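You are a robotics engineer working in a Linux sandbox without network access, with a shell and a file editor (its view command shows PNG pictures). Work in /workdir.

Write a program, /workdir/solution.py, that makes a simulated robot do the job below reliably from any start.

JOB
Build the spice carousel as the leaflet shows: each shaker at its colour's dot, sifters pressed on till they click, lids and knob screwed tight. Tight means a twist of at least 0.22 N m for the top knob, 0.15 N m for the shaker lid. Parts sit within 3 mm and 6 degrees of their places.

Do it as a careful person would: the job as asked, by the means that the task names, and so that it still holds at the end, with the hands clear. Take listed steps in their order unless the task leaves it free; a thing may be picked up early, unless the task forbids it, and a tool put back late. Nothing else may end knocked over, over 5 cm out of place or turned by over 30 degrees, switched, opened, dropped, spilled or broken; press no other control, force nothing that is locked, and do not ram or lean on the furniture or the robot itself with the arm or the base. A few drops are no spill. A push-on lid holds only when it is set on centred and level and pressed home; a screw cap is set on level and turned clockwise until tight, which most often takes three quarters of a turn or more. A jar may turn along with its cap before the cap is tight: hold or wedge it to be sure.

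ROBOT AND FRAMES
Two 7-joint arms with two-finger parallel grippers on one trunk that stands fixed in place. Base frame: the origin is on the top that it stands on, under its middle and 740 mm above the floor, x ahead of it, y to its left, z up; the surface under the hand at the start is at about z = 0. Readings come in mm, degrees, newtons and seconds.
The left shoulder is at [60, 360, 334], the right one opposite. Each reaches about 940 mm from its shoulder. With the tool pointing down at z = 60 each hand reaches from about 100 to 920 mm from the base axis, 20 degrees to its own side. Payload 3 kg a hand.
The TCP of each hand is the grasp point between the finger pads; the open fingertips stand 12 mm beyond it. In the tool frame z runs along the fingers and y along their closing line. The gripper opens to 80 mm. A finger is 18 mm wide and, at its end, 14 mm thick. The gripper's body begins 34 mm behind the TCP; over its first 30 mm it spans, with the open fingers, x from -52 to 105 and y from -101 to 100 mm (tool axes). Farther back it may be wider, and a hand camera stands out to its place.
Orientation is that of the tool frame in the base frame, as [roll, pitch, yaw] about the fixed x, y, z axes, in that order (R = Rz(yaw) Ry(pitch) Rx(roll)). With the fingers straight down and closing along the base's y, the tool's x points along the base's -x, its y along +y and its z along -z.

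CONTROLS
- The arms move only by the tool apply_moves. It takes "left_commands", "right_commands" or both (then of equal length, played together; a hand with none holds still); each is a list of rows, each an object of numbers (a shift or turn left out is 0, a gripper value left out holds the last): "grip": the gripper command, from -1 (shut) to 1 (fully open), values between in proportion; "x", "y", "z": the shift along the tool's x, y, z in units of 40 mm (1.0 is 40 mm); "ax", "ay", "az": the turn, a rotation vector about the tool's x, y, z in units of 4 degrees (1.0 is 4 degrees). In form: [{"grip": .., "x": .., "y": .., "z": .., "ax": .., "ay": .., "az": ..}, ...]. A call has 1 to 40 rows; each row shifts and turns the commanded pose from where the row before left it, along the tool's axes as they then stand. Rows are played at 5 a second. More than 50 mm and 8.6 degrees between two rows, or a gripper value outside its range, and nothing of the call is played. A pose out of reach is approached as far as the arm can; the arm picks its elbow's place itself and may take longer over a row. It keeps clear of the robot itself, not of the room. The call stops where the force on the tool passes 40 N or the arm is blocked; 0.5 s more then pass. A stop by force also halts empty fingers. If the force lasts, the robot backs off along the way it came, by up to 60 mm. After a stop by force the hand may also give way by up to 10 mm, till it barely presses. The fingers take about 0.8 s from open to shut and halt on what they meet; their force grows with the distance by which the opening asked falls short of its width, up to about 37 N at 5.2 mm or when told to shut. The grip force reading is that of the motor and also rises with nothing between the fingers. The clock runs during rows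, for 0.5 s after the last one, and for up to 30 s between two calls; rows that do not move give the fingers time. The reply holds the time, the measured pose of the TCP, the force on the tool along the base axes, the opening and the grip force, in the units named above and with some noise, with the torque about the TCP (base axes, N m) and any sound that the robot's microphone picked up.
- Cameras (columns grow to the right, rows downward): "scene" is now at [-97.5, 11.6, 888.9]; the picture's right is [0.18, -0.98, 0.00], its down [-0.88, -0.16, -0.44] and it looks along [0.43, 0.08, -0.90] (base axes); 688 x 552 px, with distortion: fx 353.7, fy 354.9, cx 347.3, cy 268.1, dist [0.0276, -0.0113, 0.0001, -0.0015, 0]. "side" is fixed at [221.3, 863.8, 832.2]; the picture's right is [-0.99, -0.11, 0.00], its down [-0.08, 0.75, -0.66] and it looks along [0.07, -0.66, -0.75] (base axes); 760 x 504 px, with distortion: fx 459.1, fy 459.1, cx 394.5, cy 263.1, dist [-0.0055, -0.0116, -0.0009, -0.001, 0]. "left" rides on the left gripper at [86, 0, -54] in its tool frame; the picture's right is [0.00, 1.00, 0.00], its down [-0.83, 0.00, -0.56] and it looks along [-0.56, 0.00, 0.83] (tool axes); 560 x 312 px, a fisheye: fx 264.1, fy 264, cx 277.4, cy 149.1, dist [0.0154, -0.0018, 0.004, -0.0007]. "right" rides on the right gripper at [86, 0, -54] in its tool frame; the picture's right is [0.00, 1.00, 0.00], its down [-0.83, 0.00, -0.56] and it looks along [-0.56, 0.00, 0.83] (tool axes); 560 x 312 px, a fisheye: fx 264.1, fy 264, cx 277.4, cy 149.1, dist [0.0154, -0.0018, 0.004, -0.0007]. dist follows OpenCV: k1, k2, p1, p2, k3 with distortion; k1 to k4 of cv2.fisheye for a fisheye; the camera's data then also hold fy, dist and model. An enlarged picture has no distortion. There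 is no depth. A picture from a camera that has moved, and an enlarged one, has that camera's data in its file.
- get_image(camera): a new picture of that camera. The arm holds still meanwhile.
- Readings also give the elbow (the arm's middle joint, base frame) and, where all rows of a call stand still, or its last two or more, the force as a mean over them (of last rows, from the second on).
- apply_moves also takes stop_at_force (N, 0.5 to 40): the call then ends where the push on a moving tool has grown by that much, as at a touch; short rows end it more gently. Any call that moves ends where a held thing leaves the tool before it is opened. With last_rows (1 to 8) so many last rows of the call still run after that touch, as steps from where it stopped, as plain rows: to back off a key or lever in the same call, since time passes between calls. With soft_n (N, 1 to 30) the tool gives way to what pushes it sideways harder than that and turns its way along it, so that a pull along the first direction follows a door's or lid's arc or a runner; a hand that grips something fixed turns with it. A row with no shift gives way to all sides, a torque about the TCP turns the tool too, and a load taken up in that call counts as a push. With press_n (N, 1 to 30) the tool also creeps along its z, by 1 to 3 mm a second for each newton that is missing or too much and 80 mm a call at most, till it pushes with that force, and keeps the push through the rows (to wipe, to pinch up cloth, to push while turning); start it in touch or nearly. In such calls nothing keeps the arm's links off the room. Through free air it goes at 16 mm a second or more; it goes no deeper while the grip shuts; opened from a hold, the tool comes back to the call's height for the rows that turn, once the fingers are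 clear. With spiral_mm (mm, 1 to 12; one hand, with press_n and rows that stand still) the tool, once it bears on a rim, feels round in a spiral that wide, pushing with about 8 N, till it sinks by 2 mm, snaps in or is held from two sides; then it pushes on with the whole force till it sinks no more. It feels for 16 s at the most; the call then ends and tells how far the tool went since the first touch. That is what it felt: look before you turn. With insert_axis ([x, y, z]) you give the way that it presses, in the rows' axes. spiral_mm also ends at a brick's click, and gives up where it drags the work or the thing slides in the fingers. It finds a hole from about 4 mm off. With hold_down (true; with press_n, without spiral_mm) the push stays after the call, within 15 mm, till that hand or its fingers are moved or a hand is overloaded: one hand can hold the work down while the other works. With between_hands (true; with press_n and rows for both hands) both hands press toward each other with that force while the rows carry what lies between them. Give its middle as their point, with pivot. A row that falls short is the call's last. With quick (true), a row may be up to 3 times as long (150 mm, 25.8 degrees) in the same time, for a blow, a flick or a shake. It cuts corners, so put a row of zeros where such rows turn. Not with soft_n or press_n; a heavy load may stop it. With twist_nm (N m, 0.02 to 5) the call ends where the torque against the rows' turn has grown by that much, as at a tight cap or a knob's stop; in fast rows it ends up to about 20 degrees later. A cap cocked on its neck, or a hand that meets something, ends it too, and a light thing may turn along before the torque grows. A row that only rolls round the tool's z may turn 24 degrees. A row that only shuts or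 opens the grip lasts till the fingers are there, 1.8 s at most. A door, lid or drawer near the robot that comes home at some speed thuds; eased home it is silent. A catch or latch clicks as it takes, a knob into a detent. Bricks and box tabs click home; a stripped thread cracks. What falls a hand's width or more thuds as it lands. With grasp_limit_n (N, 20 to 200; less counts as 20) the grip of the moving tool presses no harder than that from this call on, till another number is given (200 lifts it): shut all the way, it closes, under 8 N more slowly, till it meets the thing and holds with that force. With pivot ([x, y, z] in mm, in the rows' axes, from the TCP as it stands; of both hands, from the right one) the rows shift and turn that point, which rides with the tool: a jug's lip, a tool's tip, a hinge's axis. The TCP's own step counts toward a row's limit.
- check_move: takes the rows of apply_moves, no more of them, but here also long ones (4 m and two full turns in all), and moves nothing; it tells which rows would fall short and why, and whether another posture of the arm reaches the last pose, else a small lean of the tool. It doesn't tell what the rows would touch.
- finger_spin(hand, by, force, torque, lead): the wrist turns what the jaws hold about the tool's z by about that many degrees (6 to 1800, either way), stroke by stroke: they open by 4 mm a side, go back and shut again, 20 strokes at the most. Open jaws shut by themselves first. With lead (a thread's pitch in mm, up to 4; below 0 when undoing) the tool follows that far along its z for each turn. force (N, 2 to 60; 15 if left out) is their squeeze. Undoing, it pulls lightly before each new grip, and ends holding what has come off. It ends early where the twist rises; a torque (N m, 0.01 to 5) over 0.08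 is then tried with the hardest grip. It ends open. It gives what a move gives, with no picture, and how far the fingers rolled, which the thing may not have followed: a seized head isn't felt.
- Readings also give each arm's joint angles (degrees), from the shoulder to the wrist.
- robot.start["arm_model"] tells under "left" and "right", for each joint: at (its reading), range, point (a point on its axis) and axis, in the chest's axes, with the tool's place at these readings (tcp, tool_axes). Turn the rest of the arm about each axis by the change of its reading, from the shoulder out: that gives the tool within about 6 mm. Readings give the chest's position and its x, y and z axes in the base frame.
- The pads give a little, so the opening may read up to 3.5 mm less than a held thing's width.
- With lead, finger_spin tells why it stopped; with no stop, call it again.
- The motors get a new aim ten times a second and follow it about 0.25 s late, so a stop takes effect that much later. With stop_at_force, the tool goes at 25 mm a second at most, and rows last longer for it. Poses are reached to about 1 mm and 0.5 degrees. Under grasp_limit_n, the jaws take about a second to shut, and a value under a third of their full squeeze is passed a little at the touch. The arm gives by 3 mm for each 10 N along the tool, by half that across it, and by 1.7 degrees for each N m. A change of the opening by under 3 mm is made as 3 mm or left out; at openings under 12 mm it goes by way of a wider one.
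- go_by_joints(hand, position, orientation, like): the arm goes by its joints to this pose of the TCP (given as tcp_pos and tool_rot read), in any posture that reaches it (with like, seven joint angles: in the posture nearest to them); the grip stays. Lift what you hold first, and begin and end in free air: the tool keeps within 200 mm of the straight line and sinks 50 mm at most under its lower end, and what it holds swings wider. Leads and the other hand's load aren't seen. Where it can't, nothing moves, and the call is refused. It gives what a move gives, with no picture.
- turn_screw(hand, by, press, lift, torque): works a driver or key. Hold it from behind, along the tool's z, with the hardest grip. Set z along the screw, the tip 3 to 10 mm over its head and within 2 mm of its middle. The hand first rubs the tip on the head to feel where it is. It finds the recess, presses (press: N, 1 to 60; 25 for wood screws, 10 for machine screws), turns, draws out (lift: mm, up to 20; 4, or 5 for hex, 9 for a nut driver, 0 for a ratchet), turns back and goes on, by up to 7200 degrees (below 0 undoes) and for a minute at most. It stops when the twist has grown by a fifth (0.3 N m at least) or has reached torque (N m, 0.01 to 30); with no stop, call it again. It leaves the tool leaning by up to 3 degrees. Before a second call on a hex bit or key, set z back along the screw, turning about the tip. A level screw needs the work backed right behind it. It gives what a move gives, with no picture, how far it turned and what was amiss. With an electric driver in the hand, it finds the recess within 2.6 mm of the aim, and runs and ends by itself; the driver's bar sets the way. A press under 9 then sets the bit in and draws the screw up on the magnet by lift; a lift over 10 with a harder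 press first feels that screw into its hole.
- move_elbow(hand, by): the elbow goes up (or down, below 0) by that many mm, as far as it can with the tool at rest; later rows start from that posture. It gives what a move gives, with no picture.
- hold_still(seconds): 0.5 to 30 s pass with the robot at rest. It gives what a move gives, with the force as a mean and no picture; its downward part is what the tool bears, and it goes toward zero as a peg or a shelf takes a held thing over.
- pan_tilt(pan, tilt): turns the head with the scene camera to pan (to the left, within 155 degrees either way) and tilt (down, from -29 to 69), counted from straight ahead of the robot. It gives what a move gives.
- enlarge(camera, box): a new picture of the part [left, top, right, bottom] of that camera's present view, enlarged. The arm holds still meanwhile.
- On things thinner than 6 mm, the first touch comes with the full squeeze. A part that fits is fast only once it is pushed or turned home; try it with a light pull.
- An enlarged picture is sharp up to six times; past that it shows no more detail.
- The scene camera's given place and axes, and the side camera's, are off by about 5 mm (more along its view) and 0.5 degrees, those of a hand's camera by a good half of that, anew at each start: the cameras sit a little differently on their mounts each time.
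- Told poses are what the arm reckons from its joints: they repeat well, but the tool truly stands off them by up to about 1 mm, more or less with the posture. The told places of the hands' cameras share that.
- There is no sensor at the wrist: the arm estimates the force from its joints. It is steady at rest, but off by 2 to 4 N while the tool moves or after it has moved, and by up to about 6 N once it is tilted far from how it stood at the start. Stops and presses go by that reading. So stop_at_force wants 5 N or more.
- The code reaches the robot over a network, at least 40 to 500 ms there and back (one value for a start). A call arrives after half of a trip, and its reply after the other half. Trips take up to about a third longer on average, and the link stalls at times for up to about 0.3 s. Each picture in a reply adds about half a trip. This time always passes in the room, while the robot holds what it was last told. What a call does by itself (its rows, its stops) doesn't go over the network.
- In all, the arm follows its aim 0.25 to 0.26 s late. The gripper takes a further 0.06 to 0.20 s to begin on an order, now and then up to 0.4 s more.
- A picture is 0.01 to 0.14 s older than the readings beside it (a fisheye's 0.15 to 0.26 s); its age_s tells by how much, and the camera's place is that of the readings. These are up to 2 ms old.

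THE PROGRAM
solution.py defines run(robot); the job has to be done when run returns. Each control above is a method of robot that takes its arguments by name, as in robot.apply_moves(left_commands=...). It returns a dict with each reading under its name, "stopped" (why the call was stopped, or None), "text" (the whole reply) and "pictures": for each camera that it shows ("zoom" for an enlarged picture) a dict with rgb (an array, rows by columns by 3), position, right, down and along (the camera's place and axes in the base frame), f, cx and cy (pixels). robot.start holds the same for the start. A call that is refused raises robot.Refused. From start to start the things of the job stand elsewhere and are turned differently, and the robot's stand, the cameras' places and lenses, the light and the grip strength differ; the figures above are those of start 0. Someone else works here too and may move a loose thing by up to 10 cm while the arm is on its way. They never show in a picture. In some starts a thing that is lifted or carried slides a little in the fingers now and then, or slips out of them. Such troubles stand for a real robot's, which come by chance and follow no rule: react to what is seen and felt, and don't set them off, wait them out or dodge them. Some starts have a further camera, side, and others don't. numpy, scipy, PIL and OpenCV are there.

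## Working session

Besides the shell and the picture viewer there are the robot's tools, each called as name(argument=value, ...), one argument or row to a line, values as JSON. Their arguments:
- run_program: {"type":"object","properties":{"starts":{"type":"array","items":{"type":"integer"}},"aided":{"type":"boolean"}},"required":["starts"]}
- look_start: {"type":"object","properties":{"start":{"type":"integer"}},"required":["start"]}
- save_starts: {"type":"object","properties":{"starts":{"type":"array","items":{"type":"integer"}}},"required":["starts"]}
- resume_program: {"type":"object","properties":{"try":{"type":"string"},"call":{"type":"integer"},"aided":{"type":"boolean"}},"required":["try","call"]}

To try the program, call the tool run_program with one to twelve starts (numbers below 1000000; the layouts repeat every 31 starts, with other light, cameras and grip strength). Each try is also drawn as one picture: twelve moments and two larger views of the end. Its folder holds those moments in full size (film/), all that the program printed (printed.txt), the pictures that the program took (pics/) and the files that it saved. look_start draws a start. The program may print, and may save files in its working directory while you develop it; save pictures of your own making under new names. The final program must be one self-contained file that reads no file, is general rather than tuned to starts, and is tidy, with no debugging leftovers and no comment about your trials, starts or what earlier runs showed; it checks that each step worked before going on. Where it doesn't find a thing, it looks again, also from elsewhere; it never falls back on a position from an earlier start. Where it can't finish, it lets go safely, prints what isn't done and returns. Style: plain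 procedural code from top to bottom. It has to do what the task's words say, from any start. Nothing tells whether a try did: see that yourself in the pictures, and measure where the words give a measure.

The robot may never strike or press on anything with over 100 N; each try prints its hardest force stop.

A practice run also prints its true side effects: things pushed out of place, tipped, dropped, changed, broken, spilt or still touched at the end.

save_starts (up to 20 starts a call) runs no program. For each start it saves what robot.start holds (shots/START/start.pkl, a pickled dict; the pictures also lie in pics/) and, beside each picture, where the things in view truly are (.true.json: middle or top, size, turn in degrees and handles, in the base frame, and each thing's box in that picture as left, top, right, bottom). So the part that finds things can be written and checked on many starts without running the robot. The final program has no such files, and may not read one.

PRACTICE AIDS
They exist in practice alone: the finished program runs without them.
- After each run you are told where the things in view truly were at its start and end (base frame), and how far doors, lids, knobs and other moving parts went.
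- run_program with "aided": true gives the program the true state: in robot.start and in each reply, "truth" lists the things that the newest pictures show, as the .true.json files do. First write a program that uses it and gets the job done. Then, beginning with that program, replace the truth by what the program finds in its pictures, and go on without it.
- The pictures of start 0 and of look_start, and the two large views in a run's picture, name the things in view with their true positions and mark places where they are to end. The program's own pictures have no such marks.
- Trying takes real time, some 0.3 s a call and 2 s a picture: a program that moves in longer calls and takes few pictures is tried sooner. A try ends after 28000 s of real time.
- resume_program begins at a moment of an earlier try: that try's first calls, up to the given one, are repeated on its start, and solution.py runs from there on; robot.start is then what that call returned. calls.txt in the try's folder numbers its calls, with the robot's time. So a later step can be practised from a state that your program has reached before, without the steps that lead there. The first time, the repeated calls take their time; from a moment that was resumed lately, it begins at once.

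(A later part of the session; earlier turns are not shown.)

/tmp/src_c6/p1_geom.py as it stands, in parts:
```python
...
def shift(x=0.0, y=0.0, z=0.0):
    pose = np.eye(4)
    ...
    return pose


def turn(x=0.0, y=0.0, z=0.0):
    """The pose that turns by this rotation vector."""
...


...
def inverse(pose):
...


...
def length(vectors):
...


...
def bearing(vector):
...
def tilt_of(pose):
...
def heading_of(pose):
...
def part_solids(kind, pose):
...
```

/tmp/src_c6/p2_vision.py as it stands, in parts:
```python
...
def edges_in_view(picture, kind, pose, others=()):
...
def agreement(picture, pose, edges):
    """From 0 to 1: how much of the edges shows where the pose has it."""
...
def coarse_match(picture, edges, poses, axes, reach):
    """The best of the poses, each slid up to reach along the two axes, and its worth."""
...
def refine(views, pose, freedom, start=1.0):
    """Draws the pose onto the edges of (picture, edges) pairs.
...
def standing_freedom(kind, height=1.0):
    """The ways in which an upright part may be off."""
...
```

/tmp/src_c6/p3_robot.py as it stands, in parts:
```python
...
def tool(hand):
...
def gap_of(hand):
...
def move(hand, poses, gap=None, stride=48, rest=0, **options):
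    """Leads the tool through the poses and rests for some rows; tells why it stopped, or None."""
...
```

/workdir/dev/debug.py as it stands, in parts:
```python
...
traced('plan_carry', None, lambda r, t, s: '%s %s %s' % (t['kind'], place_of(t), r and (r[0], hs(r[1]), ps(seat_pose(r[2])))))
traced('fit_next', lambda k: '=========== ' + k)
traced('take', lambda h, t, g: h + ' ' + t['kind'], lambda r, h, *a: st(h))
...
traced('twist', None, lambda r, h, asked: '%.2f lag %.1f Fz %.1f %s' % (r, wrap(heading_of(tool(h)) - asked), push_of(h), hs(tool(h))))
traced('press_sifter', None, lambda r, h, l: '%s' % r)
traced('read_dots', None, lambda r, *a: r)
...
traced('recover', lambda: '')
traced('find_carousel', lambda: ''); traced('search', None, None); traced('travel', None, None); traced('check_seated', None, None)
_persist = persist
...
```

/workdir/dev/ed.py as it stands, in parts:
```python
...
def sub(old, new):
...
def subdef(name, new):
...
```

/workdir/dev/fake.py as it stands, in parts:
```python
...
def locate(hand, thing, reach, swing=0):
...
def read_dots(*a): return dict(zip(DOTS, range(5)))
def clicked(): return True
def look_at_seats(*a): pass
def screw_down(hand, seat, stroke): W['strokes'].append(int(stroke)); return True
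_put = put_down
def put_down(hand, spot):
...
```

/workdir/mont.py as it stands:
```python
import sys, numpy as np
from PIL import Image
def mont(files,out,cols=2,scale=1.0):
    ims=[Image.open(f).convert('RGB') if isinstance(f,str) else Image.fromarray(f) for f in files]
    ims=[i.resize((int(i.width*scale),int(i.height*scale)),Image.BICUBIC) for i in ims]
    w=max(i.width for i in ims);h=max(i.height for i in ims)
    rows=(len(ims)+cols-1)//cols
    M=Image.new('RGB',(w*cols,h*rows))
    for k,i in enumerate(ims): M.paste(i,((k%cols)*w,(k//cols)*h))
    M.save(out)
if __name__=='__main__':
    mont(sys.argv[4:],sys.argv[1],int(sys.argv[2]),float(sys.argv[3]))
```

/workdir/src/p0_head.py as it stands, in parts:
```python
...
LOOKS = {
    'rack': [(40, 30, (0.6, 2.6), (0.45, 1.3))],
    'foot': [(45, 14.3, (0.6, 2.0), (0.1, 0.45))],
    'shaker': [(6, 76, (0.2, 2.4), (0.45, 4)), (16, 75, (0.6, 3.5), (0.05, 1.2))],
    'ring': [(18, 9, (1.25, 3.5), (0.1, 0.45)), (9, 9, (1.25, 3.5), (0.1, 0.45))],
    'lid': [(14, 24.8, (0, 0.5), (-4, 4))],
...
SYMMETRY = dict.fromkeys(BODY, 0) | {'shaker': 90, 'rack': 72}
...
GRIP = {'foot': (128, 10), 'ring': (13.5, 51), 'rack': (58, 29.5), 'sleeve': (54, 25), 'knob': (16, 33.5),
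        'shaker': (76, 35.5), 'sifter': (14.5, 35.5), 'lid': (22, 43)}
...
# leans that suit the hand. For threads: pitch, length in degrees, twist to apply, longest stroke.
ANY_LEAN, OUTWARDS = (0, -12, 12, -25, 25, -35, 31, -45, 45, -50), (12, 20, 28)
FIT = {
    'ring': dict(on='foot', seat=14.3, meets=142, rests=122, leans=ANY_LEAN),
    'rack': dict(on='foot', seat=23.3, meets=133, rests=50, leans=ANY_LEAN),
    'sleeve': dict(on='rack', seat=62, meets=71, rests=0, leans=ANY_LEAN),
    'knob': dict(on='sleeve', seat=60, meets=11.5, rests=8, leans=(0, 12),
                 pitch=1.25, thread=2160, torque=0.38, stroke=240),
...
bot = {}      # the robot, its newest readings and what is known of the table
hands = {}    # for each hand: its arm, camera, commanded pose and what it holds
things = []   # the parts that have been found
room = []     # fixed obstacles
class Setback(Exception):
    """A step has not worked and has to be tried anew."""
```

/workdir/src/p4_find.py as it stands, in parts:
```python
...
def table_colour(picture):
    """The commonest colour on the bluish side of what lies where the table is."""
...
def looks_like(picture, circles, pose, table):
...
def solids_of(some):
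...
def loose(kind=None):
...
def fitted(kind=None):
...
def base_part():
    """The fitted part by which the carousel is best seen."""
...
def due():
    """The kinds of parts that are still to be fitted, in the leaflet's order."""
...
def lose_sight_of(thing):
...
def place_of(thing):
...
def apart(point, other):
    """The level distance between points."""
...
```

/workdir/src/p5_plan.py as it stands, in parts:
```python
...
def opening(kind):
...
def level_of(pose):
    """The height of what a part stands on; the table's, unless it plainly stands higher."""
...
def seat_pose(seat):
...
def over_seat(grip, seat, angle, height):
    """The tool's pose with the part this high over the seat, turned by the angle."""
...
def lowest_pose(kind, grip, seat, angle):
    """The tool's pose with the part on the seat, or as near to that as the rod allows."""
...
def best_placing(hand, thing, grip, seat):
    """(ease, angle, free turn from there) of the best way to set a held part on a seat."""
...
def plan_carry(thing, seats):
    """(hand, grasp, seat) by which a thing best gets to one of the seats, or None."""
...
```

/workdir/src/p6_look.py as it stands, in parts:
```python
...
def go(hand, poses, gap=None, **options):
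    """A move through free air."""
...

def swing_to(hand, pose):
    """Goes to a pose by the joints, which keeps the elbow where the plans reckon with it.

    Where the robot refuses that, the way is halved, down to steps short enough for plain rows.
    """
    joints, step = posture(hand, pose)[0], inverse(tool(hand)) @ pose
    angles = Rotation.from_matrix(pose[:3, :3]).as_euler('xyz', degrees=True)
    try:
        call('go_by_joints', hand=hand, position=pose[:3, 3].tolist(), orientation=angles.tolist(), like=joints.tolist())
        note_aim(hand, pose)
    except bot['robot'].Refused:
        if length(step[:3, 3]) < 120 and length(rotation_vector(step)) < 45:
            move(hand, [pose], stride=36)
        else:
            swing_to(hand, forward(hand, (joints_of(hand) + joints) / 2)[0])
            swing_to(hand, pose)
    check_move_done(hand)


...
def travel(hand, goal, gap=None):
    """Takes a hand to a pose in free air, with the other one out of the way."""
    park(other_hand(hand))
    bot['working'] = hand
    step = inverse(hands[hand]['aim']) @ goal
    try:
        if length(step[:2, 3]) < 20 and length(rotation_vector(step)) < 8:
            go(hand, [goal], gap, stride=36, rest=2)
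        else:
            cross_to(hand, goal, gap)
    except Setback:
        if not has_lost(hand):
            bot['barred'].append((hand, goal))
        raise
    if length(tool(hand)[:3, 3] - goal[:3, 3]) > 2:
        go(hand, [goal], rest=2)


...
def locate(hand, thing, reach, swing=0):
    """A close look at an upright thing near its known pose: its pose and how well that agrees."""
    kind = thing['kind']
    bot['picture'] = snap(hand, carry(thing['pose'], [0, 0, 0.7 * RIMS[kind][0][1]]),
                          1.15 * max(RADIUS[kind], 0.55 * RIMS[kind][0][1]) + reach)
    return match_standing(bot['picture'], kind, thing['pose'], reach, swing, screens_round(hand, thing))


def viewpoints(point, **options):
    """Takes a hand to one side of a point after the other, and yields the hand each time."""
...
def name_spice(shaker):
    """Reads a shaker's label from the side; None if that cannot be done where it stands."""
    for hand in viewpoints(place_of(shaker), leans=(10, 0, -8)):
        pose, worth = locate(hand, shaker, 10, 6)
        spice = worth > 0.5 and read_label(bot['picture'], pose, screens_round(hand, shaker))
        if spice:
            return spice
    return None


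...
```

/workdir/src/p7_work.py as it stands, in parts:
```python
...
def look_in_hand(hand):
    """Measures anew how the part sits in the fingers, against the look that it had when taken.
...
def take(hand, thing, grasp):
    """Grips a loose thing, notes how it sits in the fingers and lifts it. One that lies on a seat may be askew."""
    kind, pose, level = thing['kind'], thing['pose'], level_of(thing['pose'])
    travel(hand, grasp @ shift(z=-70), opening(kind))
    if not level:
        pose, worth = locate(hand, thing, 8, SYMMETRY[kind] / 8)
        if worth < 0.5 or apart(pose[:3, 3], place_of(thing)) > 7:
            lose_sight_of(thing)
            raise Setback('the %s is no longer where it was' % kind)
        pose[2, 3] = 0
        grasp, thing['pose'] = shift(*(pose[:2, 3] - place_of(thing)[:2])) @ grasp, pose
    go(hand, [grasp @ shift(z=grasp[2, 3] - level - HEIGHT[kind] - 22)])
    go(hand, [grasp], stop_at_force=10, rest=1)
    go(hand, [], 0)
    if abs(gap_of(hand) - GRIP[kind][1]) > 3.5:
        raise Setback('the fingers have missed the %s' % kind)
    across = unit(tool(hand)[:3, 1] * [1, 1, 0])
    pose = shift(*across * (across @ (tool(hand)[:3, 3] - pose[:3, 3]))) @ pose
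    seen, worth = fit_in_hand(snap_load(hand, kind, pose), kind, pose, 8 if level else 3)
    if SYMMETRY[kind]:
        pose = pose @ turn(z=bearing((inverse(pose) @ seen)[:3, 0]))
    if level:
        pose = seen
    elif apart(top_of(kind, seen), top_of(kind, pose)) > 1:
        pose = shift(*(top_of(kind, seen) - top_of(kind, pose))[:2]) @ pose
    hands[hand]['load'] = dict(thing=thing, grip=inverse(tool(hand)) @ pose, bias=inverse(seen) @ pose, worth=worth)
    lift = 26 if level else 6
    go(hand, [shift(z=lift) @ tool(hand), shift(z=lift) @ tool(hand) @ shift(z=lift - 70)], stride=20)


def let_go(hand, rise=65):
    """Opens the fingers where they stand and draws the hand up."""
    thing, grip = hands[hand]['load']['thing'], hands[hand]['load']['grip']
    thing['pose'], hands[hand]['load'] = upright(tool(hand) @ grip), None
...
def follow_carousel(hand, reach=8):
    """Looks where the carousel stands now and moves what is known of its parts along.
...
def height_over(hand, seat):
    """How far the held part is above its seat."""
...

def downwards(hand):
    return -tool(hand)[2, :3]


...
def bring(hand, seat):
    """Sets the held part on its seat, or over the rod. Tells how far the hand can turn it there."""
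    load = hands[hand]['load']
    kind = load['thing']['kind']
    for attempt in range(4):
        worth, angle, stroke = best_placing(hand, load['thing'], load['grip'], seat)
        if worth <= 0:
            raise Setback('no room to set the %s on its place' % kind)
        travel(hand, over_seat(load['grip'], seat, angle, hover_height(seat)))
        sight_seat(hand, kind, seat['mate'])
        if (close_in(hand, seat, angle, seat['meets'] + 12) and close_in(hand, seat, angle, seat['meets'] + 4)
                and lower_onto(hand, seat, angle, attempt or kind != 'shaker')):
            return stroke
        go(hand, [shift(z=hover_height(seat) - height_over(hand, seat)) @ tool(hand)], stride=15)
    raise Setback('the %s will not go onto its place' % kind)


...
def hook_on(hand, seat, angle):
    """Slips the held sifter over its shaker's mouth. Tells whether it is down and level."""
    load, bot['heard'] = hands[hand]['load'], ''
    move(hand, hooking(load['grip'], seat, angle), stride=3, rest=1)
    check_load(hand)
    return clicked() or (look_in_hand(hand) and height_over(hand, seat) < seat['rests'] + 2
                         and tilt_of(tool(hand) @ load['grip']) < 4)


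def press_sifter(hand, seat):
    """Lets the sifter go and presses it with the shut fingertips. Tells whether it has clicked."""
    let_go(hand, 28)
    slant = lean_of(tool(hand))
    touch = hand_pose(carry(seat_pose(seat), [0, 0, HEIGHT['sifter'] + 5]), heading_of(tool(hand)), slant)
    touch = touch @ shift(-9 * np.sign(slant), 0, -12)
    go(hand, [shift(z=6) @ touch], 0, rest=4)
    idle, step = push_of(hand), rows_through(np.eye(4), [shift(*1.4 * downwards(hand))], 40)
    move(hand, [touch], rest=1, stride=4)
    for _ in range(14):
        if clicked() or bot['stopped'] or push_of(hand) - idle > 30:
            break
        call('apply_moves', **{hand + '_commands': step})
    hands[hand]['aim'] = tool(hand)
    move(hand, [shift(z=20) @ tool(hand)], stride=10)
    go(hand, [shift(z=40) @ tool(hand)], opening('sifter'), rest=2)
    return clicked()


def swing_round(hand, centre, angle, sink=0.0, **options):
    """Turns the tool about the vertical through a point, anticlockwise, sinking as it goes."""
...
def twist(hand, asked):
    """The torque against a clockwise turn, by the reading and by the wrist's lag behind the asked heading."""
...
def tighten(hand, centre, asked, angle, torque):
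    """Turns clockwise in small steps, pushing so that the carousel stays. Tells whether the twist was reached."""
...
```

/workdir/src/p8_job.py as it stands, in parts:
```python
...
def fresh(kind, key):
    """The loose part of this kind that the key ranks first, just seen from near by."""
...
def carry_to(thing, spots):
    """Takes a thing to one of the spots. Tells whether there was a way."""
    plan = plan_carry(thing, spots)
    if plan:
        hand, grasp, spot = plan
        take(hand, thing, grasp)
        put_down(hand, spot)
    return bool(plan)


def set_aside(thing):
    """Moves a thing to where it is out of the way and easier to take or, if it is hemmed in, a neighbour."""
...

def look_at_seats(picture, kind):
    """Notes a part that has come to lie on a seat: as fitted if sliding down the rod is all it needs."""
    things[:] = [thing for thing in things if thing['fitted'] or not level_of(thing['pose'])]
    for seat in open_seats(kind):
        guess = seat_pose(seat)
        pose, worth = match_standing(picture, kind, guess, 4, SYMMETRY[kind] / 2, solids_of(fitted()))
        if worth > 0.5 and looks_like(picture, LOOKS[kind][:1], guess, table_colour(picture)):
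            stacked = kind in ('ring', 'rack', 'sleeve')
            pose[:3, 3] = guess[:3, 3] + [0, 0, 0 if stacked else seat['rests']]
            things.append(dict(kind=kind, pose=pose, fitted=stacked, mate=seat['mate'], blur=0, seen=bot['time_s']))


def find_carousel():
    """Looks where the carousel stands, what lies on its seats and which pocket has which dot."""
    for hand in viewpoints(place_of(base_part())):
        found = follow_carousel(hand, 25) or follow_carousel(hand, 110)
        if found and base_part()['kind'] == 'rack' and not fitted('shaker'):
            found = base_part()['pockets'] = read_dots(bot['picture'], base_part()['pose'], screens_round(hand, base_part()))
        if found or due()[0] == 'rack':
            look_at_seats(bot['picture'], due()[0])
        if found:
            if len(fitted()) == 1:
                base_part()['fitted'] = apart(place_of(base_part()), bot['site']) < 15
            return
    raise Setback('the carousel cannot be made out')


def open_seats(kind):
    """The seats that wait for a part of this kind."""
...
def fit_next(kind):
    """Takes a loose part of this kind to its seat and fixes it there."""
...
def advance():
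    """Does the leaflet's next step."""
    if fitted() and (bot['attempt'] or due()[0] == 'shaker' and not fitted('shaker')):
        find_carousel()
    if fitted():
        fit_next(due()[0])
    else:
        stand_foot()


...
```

```bash
cd /workdir && cat > /tmp/e7.py <<'EOF'
exec(open('/workdir/dev/ed.py').read())
# leans
sub("ANY_LEAN, OUTWARDS = (0, -12, 12, -25, 25, -35, 31, -45, 45, -50), (12, 20, 28)",
    "SLIGHT, OUTWARDS = (0, -12, 12, -25, 25), (12, 20, 28)\nANY_LEAN = SLIGHT + (-35, 31, -45, 45, -50)")
sub("rests=122, leans=ANY_LEAN", "rests=122, leans=SLIGHT")
sub("rests=50, leans=ANY_LEAN", "rests=50, leans=SLIGHT")
sub("meets=71, rests=0, leans=ANY_LEAN", "meets=71, rests=0, leans=SLIGHT")
# riders
subdef('match_standing', '''
def match_standing(picture, kind, guess, reach, swing=0, others=(), riders=()):
    """An upright part's pose within reach and swing of the guess, and how well it agrees.

    The other solids hide it from where they are; the riders move along with it.
    """
    def edges_at(pose):
        moved = [(into @ guess @ inverse(pose), half, radius) for into, half, radius in riders]
        return edges_in_view(picture, kind, pose, [*others, *moved])

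    pose, edges = guess, edges_at(guess)
    for _ in range(3):
        if len(edges[0]) < 12:
            return guess, 0.0
        turns = np.linspace(-swing, swing, 2 * int(swing / max(reach / 8, 1.5) + 0.99) + 1)
        poses = [pose @ turn(z=angle) for angle in turns]
        pose, step = coarse_match(picture, edges, poses, np.eye(3)[:2], reach)
        edges = edges_at(pose)
        if reach < 6:
            break
        reach, swing = 2 * step, min(swing, 6)
    if len(edges[0]) < 12:
        return guess, 0.0
    pose = refine([(picture, edges)], pose, standing_freedom(kind), max(step, 0.5))
    return pose, agreement(picture, pose, edges)
''')
subdef('screens_round', '''
def screens_round(hand, thing, some):
    """What may hide a thing from a hand's camera: the room, the hand's load and these things."""
    load = hands[hand]['load']
    screens = solids_of(other for other in some if other is not thing and other is not (load and load['thing'])
                        and apart(place_of(other), place_of(thing)) < 200)
    if load:
        screens += part_solids(load['thing']['kind'], tool(hand) @ load['grip'])
    return screens + room[2:]
''')
sub("""    return match_standing(bot['picture'], kind, thing['pose'], reach, swing, screens_round(hand, thing))
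""", """    if thing['fitted']:
        screens = screens_round(hand, thing, loose()), solids_of(part for part in fitted() if part is not thing)
    else:
        screens = screens_round(hand, thing, things), ()
    return match_standing(bot['picture'], kind, thing['pose'], reach, swing, *screens)
""")
sub("screens_round(hand, shaker))", "screens_round(hand, shaker, things))")
subdef('find_carousel', '''
def find_carousel():
    """Looks where the carousel stands, what lies on its seats and which pocket has which dot."""
    for hand in viewpoints(place_of(base_part())):
        base = base_part()
        found = follow_carousel(hand, 25) or follow_carousel(hand, 110)
        if found and base['kind'] == 'rack' and not fitted('shaker'):
            found = base['pockets'] = read_dots(bot['picture'], base['pose'], screens_round(hand, base, things))
        if found or due()[0] == 'rack':
            look_at_seats(bot['picture'], due()[0])
        if found:
            base['fitted'] = len(fitted()) > 1 or apart(place_of(base), bot['site']) < 15
            return
    raise Setback('the carousel cannot be made out')
''')
# settling
sub('''def swing_to(hand, pose):''', '''def settle_at(hand, pose):
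    """Corrects what a long move has left of an error."""
    for _ in range(3):
        if length(tool(hand)[:3, 3] - pose[:3, 3]) > 0.7:
            go(hand, [pose], rest=2)


def swing_to(hand, pose):''')
sub("""    if length(tool(hand)[:3, 3] - goal[:3, 3]) > 2:
        go(hand, [goal], rest=2)
""", """    if length(tool(hand)[:3, 3] - goal[:3, 3]) > 2:
        settle_at(hand, goal)
""")
subdef('screw_down', '''
def grip_anew(hand, kind, centre, pose):
    """Opens the fingers, turns the hand back to the pose and shuts them again."""
    load, hands[hand]['load'] = hands[hand]['load'], None
    move(hand, [], opening(kind))
    swing_round(hand, centre, (heading_of(pose) - heading_of(tool(hand)) + 20) % 360 - 20, rest=2)
    settle_at(hand, pose)
    go(hand, [], 0)
    if abs(gap_of(hand) - GRIP[kind][1]) > 3.5:
        raise Setback('the fingers have missed the %s' % kind)
    hands[hand]['load'] = load


def screw_down(hand, seat, stroke, free):
    """Turns the held knob or lid clockwise, stroke by stroke. Tells after how many degrees it was tight, or None.

    For the first degrees the thread runs free; the twist felt there is the measure for the rest.
    """
    load, start, idle = hands[hand]['load'], tool(hand), [0.1]
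    kind, centre = load['thing']['kind'], (start @ load['grip'])[:3, 3]
    for turned in range(0, int(free) + 720, stroke):
        if turned:
            grip_anew(hand, kind, centre, shift(z=tool(hand)[2, 3] - start[2, 3]) @ start)
        quick, asked = np.clip(free - turned, 0, stroke), heading_of(tool(hand))
        move(hand, [shift(z=-1.5) @ hands[hand]['aim']])
        if quick and swing_round(hand, centre, -quick, seat['pitch'] * quick / 360, rest=1, twist_nm=0.7):
            free = 0
            continue
        if quick:
            idle.append(twist(hand, asked - quick))
        if tighten(hand, centre, asked - quick, stroke - quick, seat['torque'] + np.median(idle)):
            return turned + stroke
        if height_over(hand, seat) < -4:
            break
    return None
''')
subdef('check_seated', '''
def check_seated(hand, thing, seat, sure=False):
    """Looks whether a part sits on its seat, as a click or a twist may have made sure, and notes it as fitted."""
    kind, goal = thing['kind'], seat_pose(seat)
    thing['pose'] = goal
    pose, worth = locate(hand, thing, 4, {'rack': 36, 'shaker': 6}.get(kind, 0))
    seated = worth > 0.42 and apart(pose[:3, 3], goal[:3, 3]) < 3.5 and abs(pose[2, 3] - goal[2, 3]) < 2.3
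    if not (seated or sure):
        lose_sight_of(thing)
        raise Setback('the %s does not sit on its place' % kind)
    if seated:
        thing['pose'] = shift(z=goal[2, 3] - pose[2, 3]) @ pose
    thing.update(fitted=True, mate=seat['mate'], spice=seat.get('spice'))
''')
sub("""    hands[hand]['load'] = dict(thing=thing, grip=inverse(tool(hand)) @ pose, bias=inverse(seen) @ pose, worth=worth)
    lift = 26 if level else 6
    go(hand, [shift(z=lift) @ tool(hand), shift(z=lift) @ tool(hand) @ shift(z=lift - 70)], stride=20)
""", """    hands[hand]['load'] = dict(thing=thing, grip=inverse(tool(hand)) @ pose, bias=inverse(seen) @ pose, worth=worth)


def lift(hand):
    \"\"\"Raises the gripped part straight off the table or out of a seat, then backs away along the fingers.\"\"\"
    rise = 26 if level_of(hands[hand]['load']['thing']['pose']) else 6
    go(hand, [shift(z=rise) @ tool(hand), shift(z=rise) @ tool(hand) @ shift(z=rise - 70)], stride=20)
""")
sub('"""Grips a loose thing, notes how it sits in the fingers and lifts it. One that lies on a seat may be askew."""',
    '"""Grips a loose thing and notes how it sits in the fingers. One that lies on a seat may be askew."""')
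sub("""        take(hand, thing, grasp)
        put_down(hand, spot)
""", """        take(hand, thing, grasp)
        lift(hand)
        put_down(hand, spot)
""")
subdef('fit_next', '''
def next_part(kind):
    """A loose part of this kind and the plan to take it to its seat; one that is badly placed is first moved."""
    for _ in range(3):
        thing = fresh(kind, lambda thing: apart(place_of(thing), bot['site']))
        spice = name_spice(thing) if kind == 'shaker' else None
        seats = [seat for seat in open_seats(kind) if seat.get('spice') == spice]
        plan = plan_carry(thing, [seat for seat in seats if apart(seat_pose(seat)[:3, 3], place_of(thing)) < 10] or seats)
        if plan:
            return thing, *plan
        set_aside(thing)
    raise Setback('no way to bring the %s to its place' % kind)


def fit_stacked(thing, hand, grasp, seat):
    """Puts the ring, rack or sleeve over the rod, or a shaker into its pocket."""
    if thing['kind'] == 'rack':
        grip = inverse(grasp) @ thing['pose']
        travel(hand, shift(z=100) @ lowest_pose('rack', grip, seat, best_placing(hand, thing, grip, seat)[1]))
        if not follow_carousel(hand):
            raise Setback('the foot is not where it was')
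    take(hand, thing, grasp)
    bring(hand, seat)
    let_go(hand)
    check_seated(hand, thing, seat)


def fit_sifter(thing, hand, grasp, seat):
    take(hand, thing, grasp)
    bring(hand, seat)
    press_sifter(hand, seat)
    check_seated(hand, thing, seat, clicked())


def fit_screwed(thing, hand, grasp, seat):
    """Screws the knob or a lid tight. One that sits on its thread already is not lifted off."""
    grip, on_seat = inverse(grasp) @ thing['pose'], level_of(thing['pose'])
    if on_seat:
        _, angle, stroke = best_placing(hand, thing, grip, seat)
        grasp = over_seat(grip, seat, angle, seat['rests'] / 2)
    take(hand, thing, grasp)
    if on_seat and height_over(hand, seat) < seat['rests'] + 2.5:
        free = max(height_over(hand, seat) - 1.5, 0) * 360 / seat['pitch']
    else:
        stroke, free = bring(hand, seat), seat['thread'] - 15
    turned = screw_down(hand, seat, stroke, free)
    if turned and thing['kind'] == 'lid':
        swing_round(hand, seat_pose(seat)[:3, 3], 5.5)
    let_go(hand)
    if not turned:
        raise Setback('the %s has not become tight' % thing['kind'])
    check_seated(hand, thing, seat, turned > seat['thread'] - 60)
''')
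sub("""        fit_next(due()[0])
""", """        kind = due()[0]
        fit = fit_screwed if 'pitch' in FIT[kind] else fit_sifter if kind == 'sifter' else fit_stacked
        fit(*next_part(kind))
""")
sub('''    """Sets the held part on its seat, or over the rod. Tells how far the hand can turn it there."""
    load = hands[hand]['load']
    kind = load['thing']['kind']
''', '''    """Lifts the gripped part and sets it on its seat, or over the rod. Tells how far the hand can turn it there."""
    load = hands[hand]['load']
    kind = load['thing']['kind']
    lift(hand)
''')
sub('''    """Lets the sifter go and presses it with the shut fingertips. Tells whether it has clicked."""''',
    '''    """Lets the sifter go and presses it with the shut fingertips till it clicks."""''')
sub("""    go(hand, [shift(z=40) @ tool(hand)], opening('sifter'), rest=2)
    return clicked()
""", """    go(hand, [shift(z=40) @ tool(hand)], opening('sifter'), rest=2)
""")
EOF
python3 /tmp/e7.py
sed -i "s/^traced('fit_next', lambda k: '=========== ' + k)/traced('next_part', lambda k: '=========== ' + k); traced('fit_screwed'); traced('fit_sifter'); traced('fit_stacked'); traced('grip_anew', None, lambda r, h, *a: st(h))/; s/^traced('press_sifter', None, lambda r, h, l: '%s' % r)/traced('press_sifter', None, lambda r, h, l: '%s' % clicked())/" dev/debug.py
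sed -i 's/^def screw_down(hand, seat, stroke): .*/def screw_down(hand, seat, stroke, free): W["strokes"].append(int(stroke)); return 9999/' dev/fake.py
sed -i 's/screw_down -> False/screw_down -> None/' dev/ev
awk '/=========== lid/{c++} c==1' runs/026_start0/log.txt | cut -c1-200 | head -60
```

```text
1346.7 c854  fit_next =========== lid
1350.9 c857   take_in -> e208 lid(460,-60) lid(459,-170) lid(309,-28) lid(311,-185) | 5 loose
1350.9 c857   plan_carry -> lid [309.4 -28.1   0.4] ('right', '(309.4 -28.1 22.0 h230.0 l12.0)', '(385.1 141.9 94.0 y-0.3 t0.0)')
1350.9 c857   take right lid
1356.0 c860    locate -> e209 lid (309.8 -27.7 -0.1 y0.0 t0.0) was (309.4 -28.1 0.4 y0.0 t0.0) w 0.78
1360.7 c864    fit_in_hand -> e210 lid reach 3 shift [-0.6 -0.  -0.2] turn [ 0.  -0.8  0. ] w 0.66
1362.6 c865   take -> (301.1 -37.6 91.1 h229.9 l12.0) F[-1.8, -3.4, -0.8] M[0.34, -0.19, -0.01] gap 42.4
1362.6 c865   bring right
1371.1 c869    locate -> e211 rack (320.5 141.4 23.7 y0.3 t0.0) was (319.4 140.6 23.3 y0.4 t0.0) w 0.60
1371.1 c870    locate -> e212 sifter (386.8 142.5 104.9 y-0.4 t0.0) was (386.3 142.6 105.0 y-0.4 t0.0) w 0.67
1371.1 c871    fit_in_hand -> e213 lid reach 2 shift [-0.4  0.1  0.1] turn [ 0.  -0.7 -0. ] w 0.68
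1373.7 c873    fit_in_hand -> e214 lid reach 2 shift [-0.1 -0.  -0.2] turn [-0.  -0.2  0. ] w 0.66
1377.9 c875      . row 8 (right hand): touch  (385.9 142.4 119.4 h49.3 l11.0) F [0.2, -2.6, 2.3] M [0.22, -0.03, 0.16] gap 42.1
1377.9 c875    lower_onto -> True over 3.3 (385.9 142.4 119.4 h49.3 l11.0) F[0.2, -2.6, 2.3] M[0.22, -0.03, 0.16] gap 42.1
1377.9 c875   bring -> stroke 100 over 3.3 off [-0.5  0.2] (385.9 142.4 119.4 h49.3 l11.0) F[0.2, -2.6, 2.3] M[0.22, -0.03, 0.16] gap 42.1 J [  53.   30.    4.  107.   -1.   54. -172.]
1382.0 c877   twist -> -0.06 lag -0.3 Fz 3.8 (386.4 143.0 118.7 h-51.0 l10.9)
1382.0 c877   tighten -> False angle 0 limit 0.30 (386.4 143.0 118.7 h-51.0 l10.9) F[-2.4, -4.5, 3.8] M[0.29, -0.49, -0.06] gap 42.1
1393.6 c883   twist -> 0.12 lag 0.1 Fz 8.1 (386.4 142.3 118.5 h-50.8 l11.0)
1393.6 c883   tighten -> False angle 0 limit 0.38 (386.4 142.3 118.5 h-50.8 l11.0) F[-1.1, -5.1, 8.1] M[-0.06, -0.29, 0.16] gap 42.4
1405.0 c889   twist -> -0.02 lag 0.0 Fz 3.8 (386.3 142.9 118.3 h-50.7 l11.1)
1405.0 c889   tighten -> False angle 0 limit 0.32 (386.3 142.9 118.3 h-50.7 l11.1) F[-1.6, -6.1, 3.8] M[0.3, -0.21, -0.12] gap 42.8
1416.5 c895   twist -> 0.05 lag -0.1 Fz 1.7 (387.0 142.3 117.9 h-51.0 l11.2)
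1416.5 c895   tighten -> False angle 0 limit 0.33 (387.0 142.3 117.9 h-51.0 l11.2) F[-1.4, -3.2, 1.7] M[0.31, -0.27, 0.09] gap 42.3
1427.7 c901   twist -> 0.07 lag 0.2 Fz 3.1 (385.9 143.2 117.2 h-50.6 l10.7)
1427.7 c901   tighten -> False angle 0 limit 0.34 (385.9 143.2 117.2 h-50.6 l10.7) F[-0.4, -1.1, 3.1] M[0.09, -0.37, -0.04] gap 42.3
1437.1 c907   twist -> 0.29 lag 0.4 Fz 4.9 (386.6 142.4 117.2 h24.7 l11.2)
1438.0 c908   twist -> 0.27 lag 0.3 Fz 4.9 (386.8 142.5 117.2 h21.7 l11.2)
1438.9 c909   twist -> 0.26 lag 0.2 Fz 8.3 (386.9 142.4 117.2 h18.6 l11.3)
1439.7 c910   twist -> 0.28 lag 0.3 Fz 11.3 (386.9 142.3 117.2 h15.7 l11.2)
1440.8 c911   twist -> 0.33 lag 0.5 Fz 12.3 (387.0 142.2 117.1 h12.8 l11.2)
1441.6 c912   twist -> 0.41 lag 0.7 Fz 12.6 (387.0 142.4 117.1 h10.0 l11.2)
1442.5 c913   twist -> 0.41 lag 0.8 Fz 14.4 (387.1 142.4 117.1 h7.1 l11.2)
1443.3 c914   tighten -> True angle 75 limit 0.35 (387.0 142.4 117.1 h7.1 l11.1) F[-2.2, -8.3, 7.1] M[0.43, -0.17, 0.28] gap 42.8
1443.3 c914   screw_down -> True (387.0 142.4 117.1 h7.1 l11.1) F[-2.2, -8.3, 7.1] M[0.43, -0.17, 0.28] gap 42.8
1447.2 c918   locate -> e215 lid (386.6 142.4 93.4 y-0.4 t0.0) was (386.8 142.5 93.9 y-0.4 t0.0) w 0.77
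```

```bash
cd /workdir && cat > /tmp/e8.py <<'EOF'
exec(open('/workdir/dev/ed.py').read())
subdef('look_at_seats', '''
def look_at_seats(picture, kind):
    """Notes a part that has come to lie on a seat: as fitted if sliding down the rod is all it needs."""
    things[:] = [thing for thing in things if thing['fitted'] or not level_of(thing['pose'])]
    stacked = kind in ('ring', 'rack', 'sleeve')
    for seat in open_seats(kind):
        best = (0.5, None)
        for height in (0,) if stacked else (seat['rests'], seat['meets']):
            guess = shift(z=height) @ seat_pose(seat)
            pose, worth = match_standing(picture, kind, guess, 4, SYMMETRY[kind] / 2, solids_of(fitted()))
            if worth > best[0] and looks_like(picture, LOOKS[kind][:1], guess, table_colour(picture)):
                best = (worth + 0.1, shift(*guess[:3, 3] - pose[:3, 3]) @ pose)
        if best[1] is not None:
            things.append(dict(kind=kind, pose=best[1], fitted=stacked, mate=seat['mate'], blur=0, seen=bot['time_s']))
''')
sub("""        grasp = over_seat(grip, seat, angle, seat['rests'] / 2)
    take(hand, thing, grasp)
    if on_seat and height_over(hand, seat) < seat['rests'] + 2.5:
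""", """        grasp = over_seat(grip, seat, angle, on_seat - seat_pose(seat)[2, 3])
    take(hand, thing, grasp)
    if on_seat and height_over(hand, seat) < seat['rests'] + 2.5 and tilt_in(hand) < 6:
""")
sub('''def downwards(hand):''', '''def tilt_in(hand):
    """How far the held part is off level."""
    return tilt_of(tool(hand) @ hands[hand]['load']['grip'])


def downwards(hand):''')
sub("""    return clicked() or (look_in_hand(hand) and height_over(hand, seat) < seat['rests'] + 2
                         and tilt_of(tool(hand) @ load['grip']) < 4)
""", """    return clicked() or look_in_hand(hand) and height_over(hand, seat) < seat['rests'] + 2 and tilt_in(hand) < 4
""")
EOF
python3 /tmp/e8.py; cat > /tmp/t4.py <<'EOF'
exec(open('/workdir/dev/off.py').read())
for n in (190,191,193,195,197,199):
    p = load('/workdir/runs/026_start2/e%03d_*.pkl' % n)
    oth = p['others']
    riders = [s for k, pose in oth if apart(pose[:3,3], p['guess'][:3,3]) < 80 for s in part_solids(k, pose)]
    rest = [s for k, pose in oth if apart(pose[:3,3], p['guess'][:3,3]) >= 80 for s in part_solids(k, pose)]
    pose, w = match_standing(p, 'rack', p['guess'], 110 if n%2 else 25, 36 if n%2 else 25, rest, riders)
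    print(n, pose[:3,3], bearing(pose[:3,0]), w)
EOF
python3 /tmp/t4.py;  OMP_NUM_THREADS=1 V=1 python3 dev/fake.py 0:0; grep -a "lower_onto\|press_sifter\|heard" runs/026_start[023]/log.txt | awk '/press_sifter/{print prev2; print prev; print} {prev2=prev; prev=$0}' | cut -c1-190 | sed 's/runs.026_//; s/log.txt//' | grep -av press_sifter
```

```text
190 [251.11 113.66  24.33] -3.220691660388507 0.4094120920777926
191 [251.44 117.54  23.32] -6.035228218340108 0.5729510493986896
193 [251.97 117.85  23.14] -6.35725845184652 0.6256889332403452
195 [250.67 117.85  22.89] -6.41296890406765 0.6590126661484137
197 [250.65 118.64  22.98] -6.066049083484411 0.5952987543561337
199 [251.68 117.14  23.17] -5.926062880142567 0.5686477787778587
0 0 ok 63s site [320. 140.] moves 5 strokes [240, 100, 100, 100, 70, 40] {} []
['sleeve[316 208]>[440  20]', 'lid[330  72]>[480 -60]', 'sifter[286 149]>[480 220]', 'foot[227 332]>[320 140]', 'sifter[ 194 -300]>[ 380 -120]']
start0/:1050.3 c639    lower_onto -> True over 3.3 (387.1 141.6 123.5 h-40.5 l12.3) F[-0.9, 0.1, 0.3] M[0.0, -0.14, 0.22] gap 34.9
start0/:1064.4 c653     .  ['heard: snap'] (383.3 145.7 128.0 h-40.5 l12.1) F [-6.2, -6.0, 17.9] M [-0.16, -0.14, 0.16] gap 0.0
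start0/:1103.2 c682    lower_onto -> True over 3.5 (340.7 77.3 123.5 h-31.2 l12.1) F[-2.0, -1.5, 0.8] M[0.22, -0.18, -0.07] gap 34.5
start0/:1118.1 c697     .  ['heard: snap'] (337.8 81.4 127.7 h-31.3 l11.8) F [-4.9, -4.9, 22.7] M [-0.03, -0.34, -0.02] gap 0.0
start0/:1167.3 c729    lower_onto -> True over 3.5 (341.2 205.0 123.1 h32.0 l12.3) F[0.0, 0.5, 3.5] M[0.11, -0.18, -0.2] gap 34.6
start0/:1179.8 c741     .  ['heard: snap'] (336.3 201.4 127.7 h32.1 l12.1) F [-2.1, 1.7, 19.4] M [0.25, -0.05, -0.14] gap 0.0
start0/:1223.7 c768    lower_onto -> True over 3.4 (265.9 100.1 124.1 h266.7 l27.9) F[0.6, 1.2, 3.8] M[-0.35, -0.12, -0.09] gap 34.8
start0/:1236.1 c780     .  ['heard: snap'] (267.4 101.4 128.9 h266.6 l27.8) F [-1.3, 5.1, 20.9] M [-0.38, 0.09, -0.02] gap 0.0
start0/:1330.8 c838    lower_onto -> True over 3.7 (263.7 179.0 124.6 h193.2 l11.9) F[-0.7, -2.5, 0.5] M[0.45, -0.07, 0.23] gap 34.6
start0/:1344.2 c851     .  ['heard: snap'] (271.1 181.9 128.0 h193.3 l11.9) F [-4.0, -5.0, 16.9] M [0.1, -0.07, 0.24] gap 0.0
start2/:1322.9 c734    lower_onto -> True over 3.0 (282.8 18.4 123.1 h-30.5 l12.0) F[-2.3, -0.8, 0.2] M[0.01, -0.26, 0.02] gap 34.8
start2/:1338.6 c747     .  ['heard: snap'] (277.9 20.4 127.8 h-30.5 l11.6) F [-4.4, 1.4, 20.4] M [0.09, -0.15, 0.11] gap 0.0
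start2/:1387.8 c775    lower_onto -> True over 3.6 (327.6 81.9 122.7 h-38.9 l12.1) F[-1.5, -2.2, 0.2] M[0.12, -0.18, -0.01] gap 35.0
start2/:1402.3 c787     .  ['heard: snap'] (323.4 85.1 128.0 h-38.9 l11.8) F [-3.7, 2.9, 17.6] M [-0.04, -0.35, 0.05] gap 0.0
start3/: 843.7 c581    lower_onto -> True over 1.4 (423.8 144.9 123.4 h38.3 l12.2) F[-1.8, 0.1, 2.5] M[0.1, -0.16, 0.11] gap 34.3
start3/: 855.0 c593     .  ['heard: snap'] (418.4 141.1 127.7 h38.4 l11.8) F [-3.5, 3.8, 17.1] M [0.04, 0.05, 0.16] gap 0.0
start3/: 891.6 c619    lower_onto -> True over 3.1 (374.4 83.8 123.7 h-72.2 l19.7) F[-1.1, 0.2, -1.0] M[-0.01, -0.14, 0.11] gap 34.9
start3/: 902.9 c631     .  ['heard: snap'] (374.8 86.5 128.8 h-72.2 l19.6) F [-3.1, 2.6, 17.1] M [-0.06, 0.0, 0.2] gap 0.0
start3/: 946.5 c660    lower_onto -> True over 2.5 (380.8 210.0 122.6 h29.1 l12.1) F[-0.1, -0.1, 0.0] M[-0.02, -0.02, 0.08] gap 34.7
start3/: 957.8 c672     .  ['heard: snap'] (375.0 206.2 127.8 h29.2 l11.7) F [-4.3, 4.2, 20.1] M [0.01, -0.1, 0.08] gap 0.0
start3/:1002.7 c704    lower_onto -> True over 3.4 (300.8 111.2 125.3 h-86.6 l28.3) F[-1.3, 0.3, -0.7] M[-0.05, -0.23, 0.06] gap 34.7
start3/:1014.0 c716     .  ['heard: snap'] (301.8 109.6 129.1 h-86.6 l28.3) F [-3.4, 3.3, 19.3] M [-0.2, 0.0, 0.11] gap 0.0
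start3/:1061.7 c746    lower_onto -> True over 3.9 (303.9 189.2 125.9 h82.0 l28.0) F[0.1, 0.2, -0.5] M[-0.1, -0.07, 0.18] gap 34.7
start3/:1074.1 c759     .  ['heard: snap'] (304.5 188.2 129.4 h81.9 l27.8) F [0.2, -3.6, 15.3] M [0.07, -0.01, 0.18] gap 0.0
```

```bash
cd /workdir && dev/mk
```

```text
2013 lines
```

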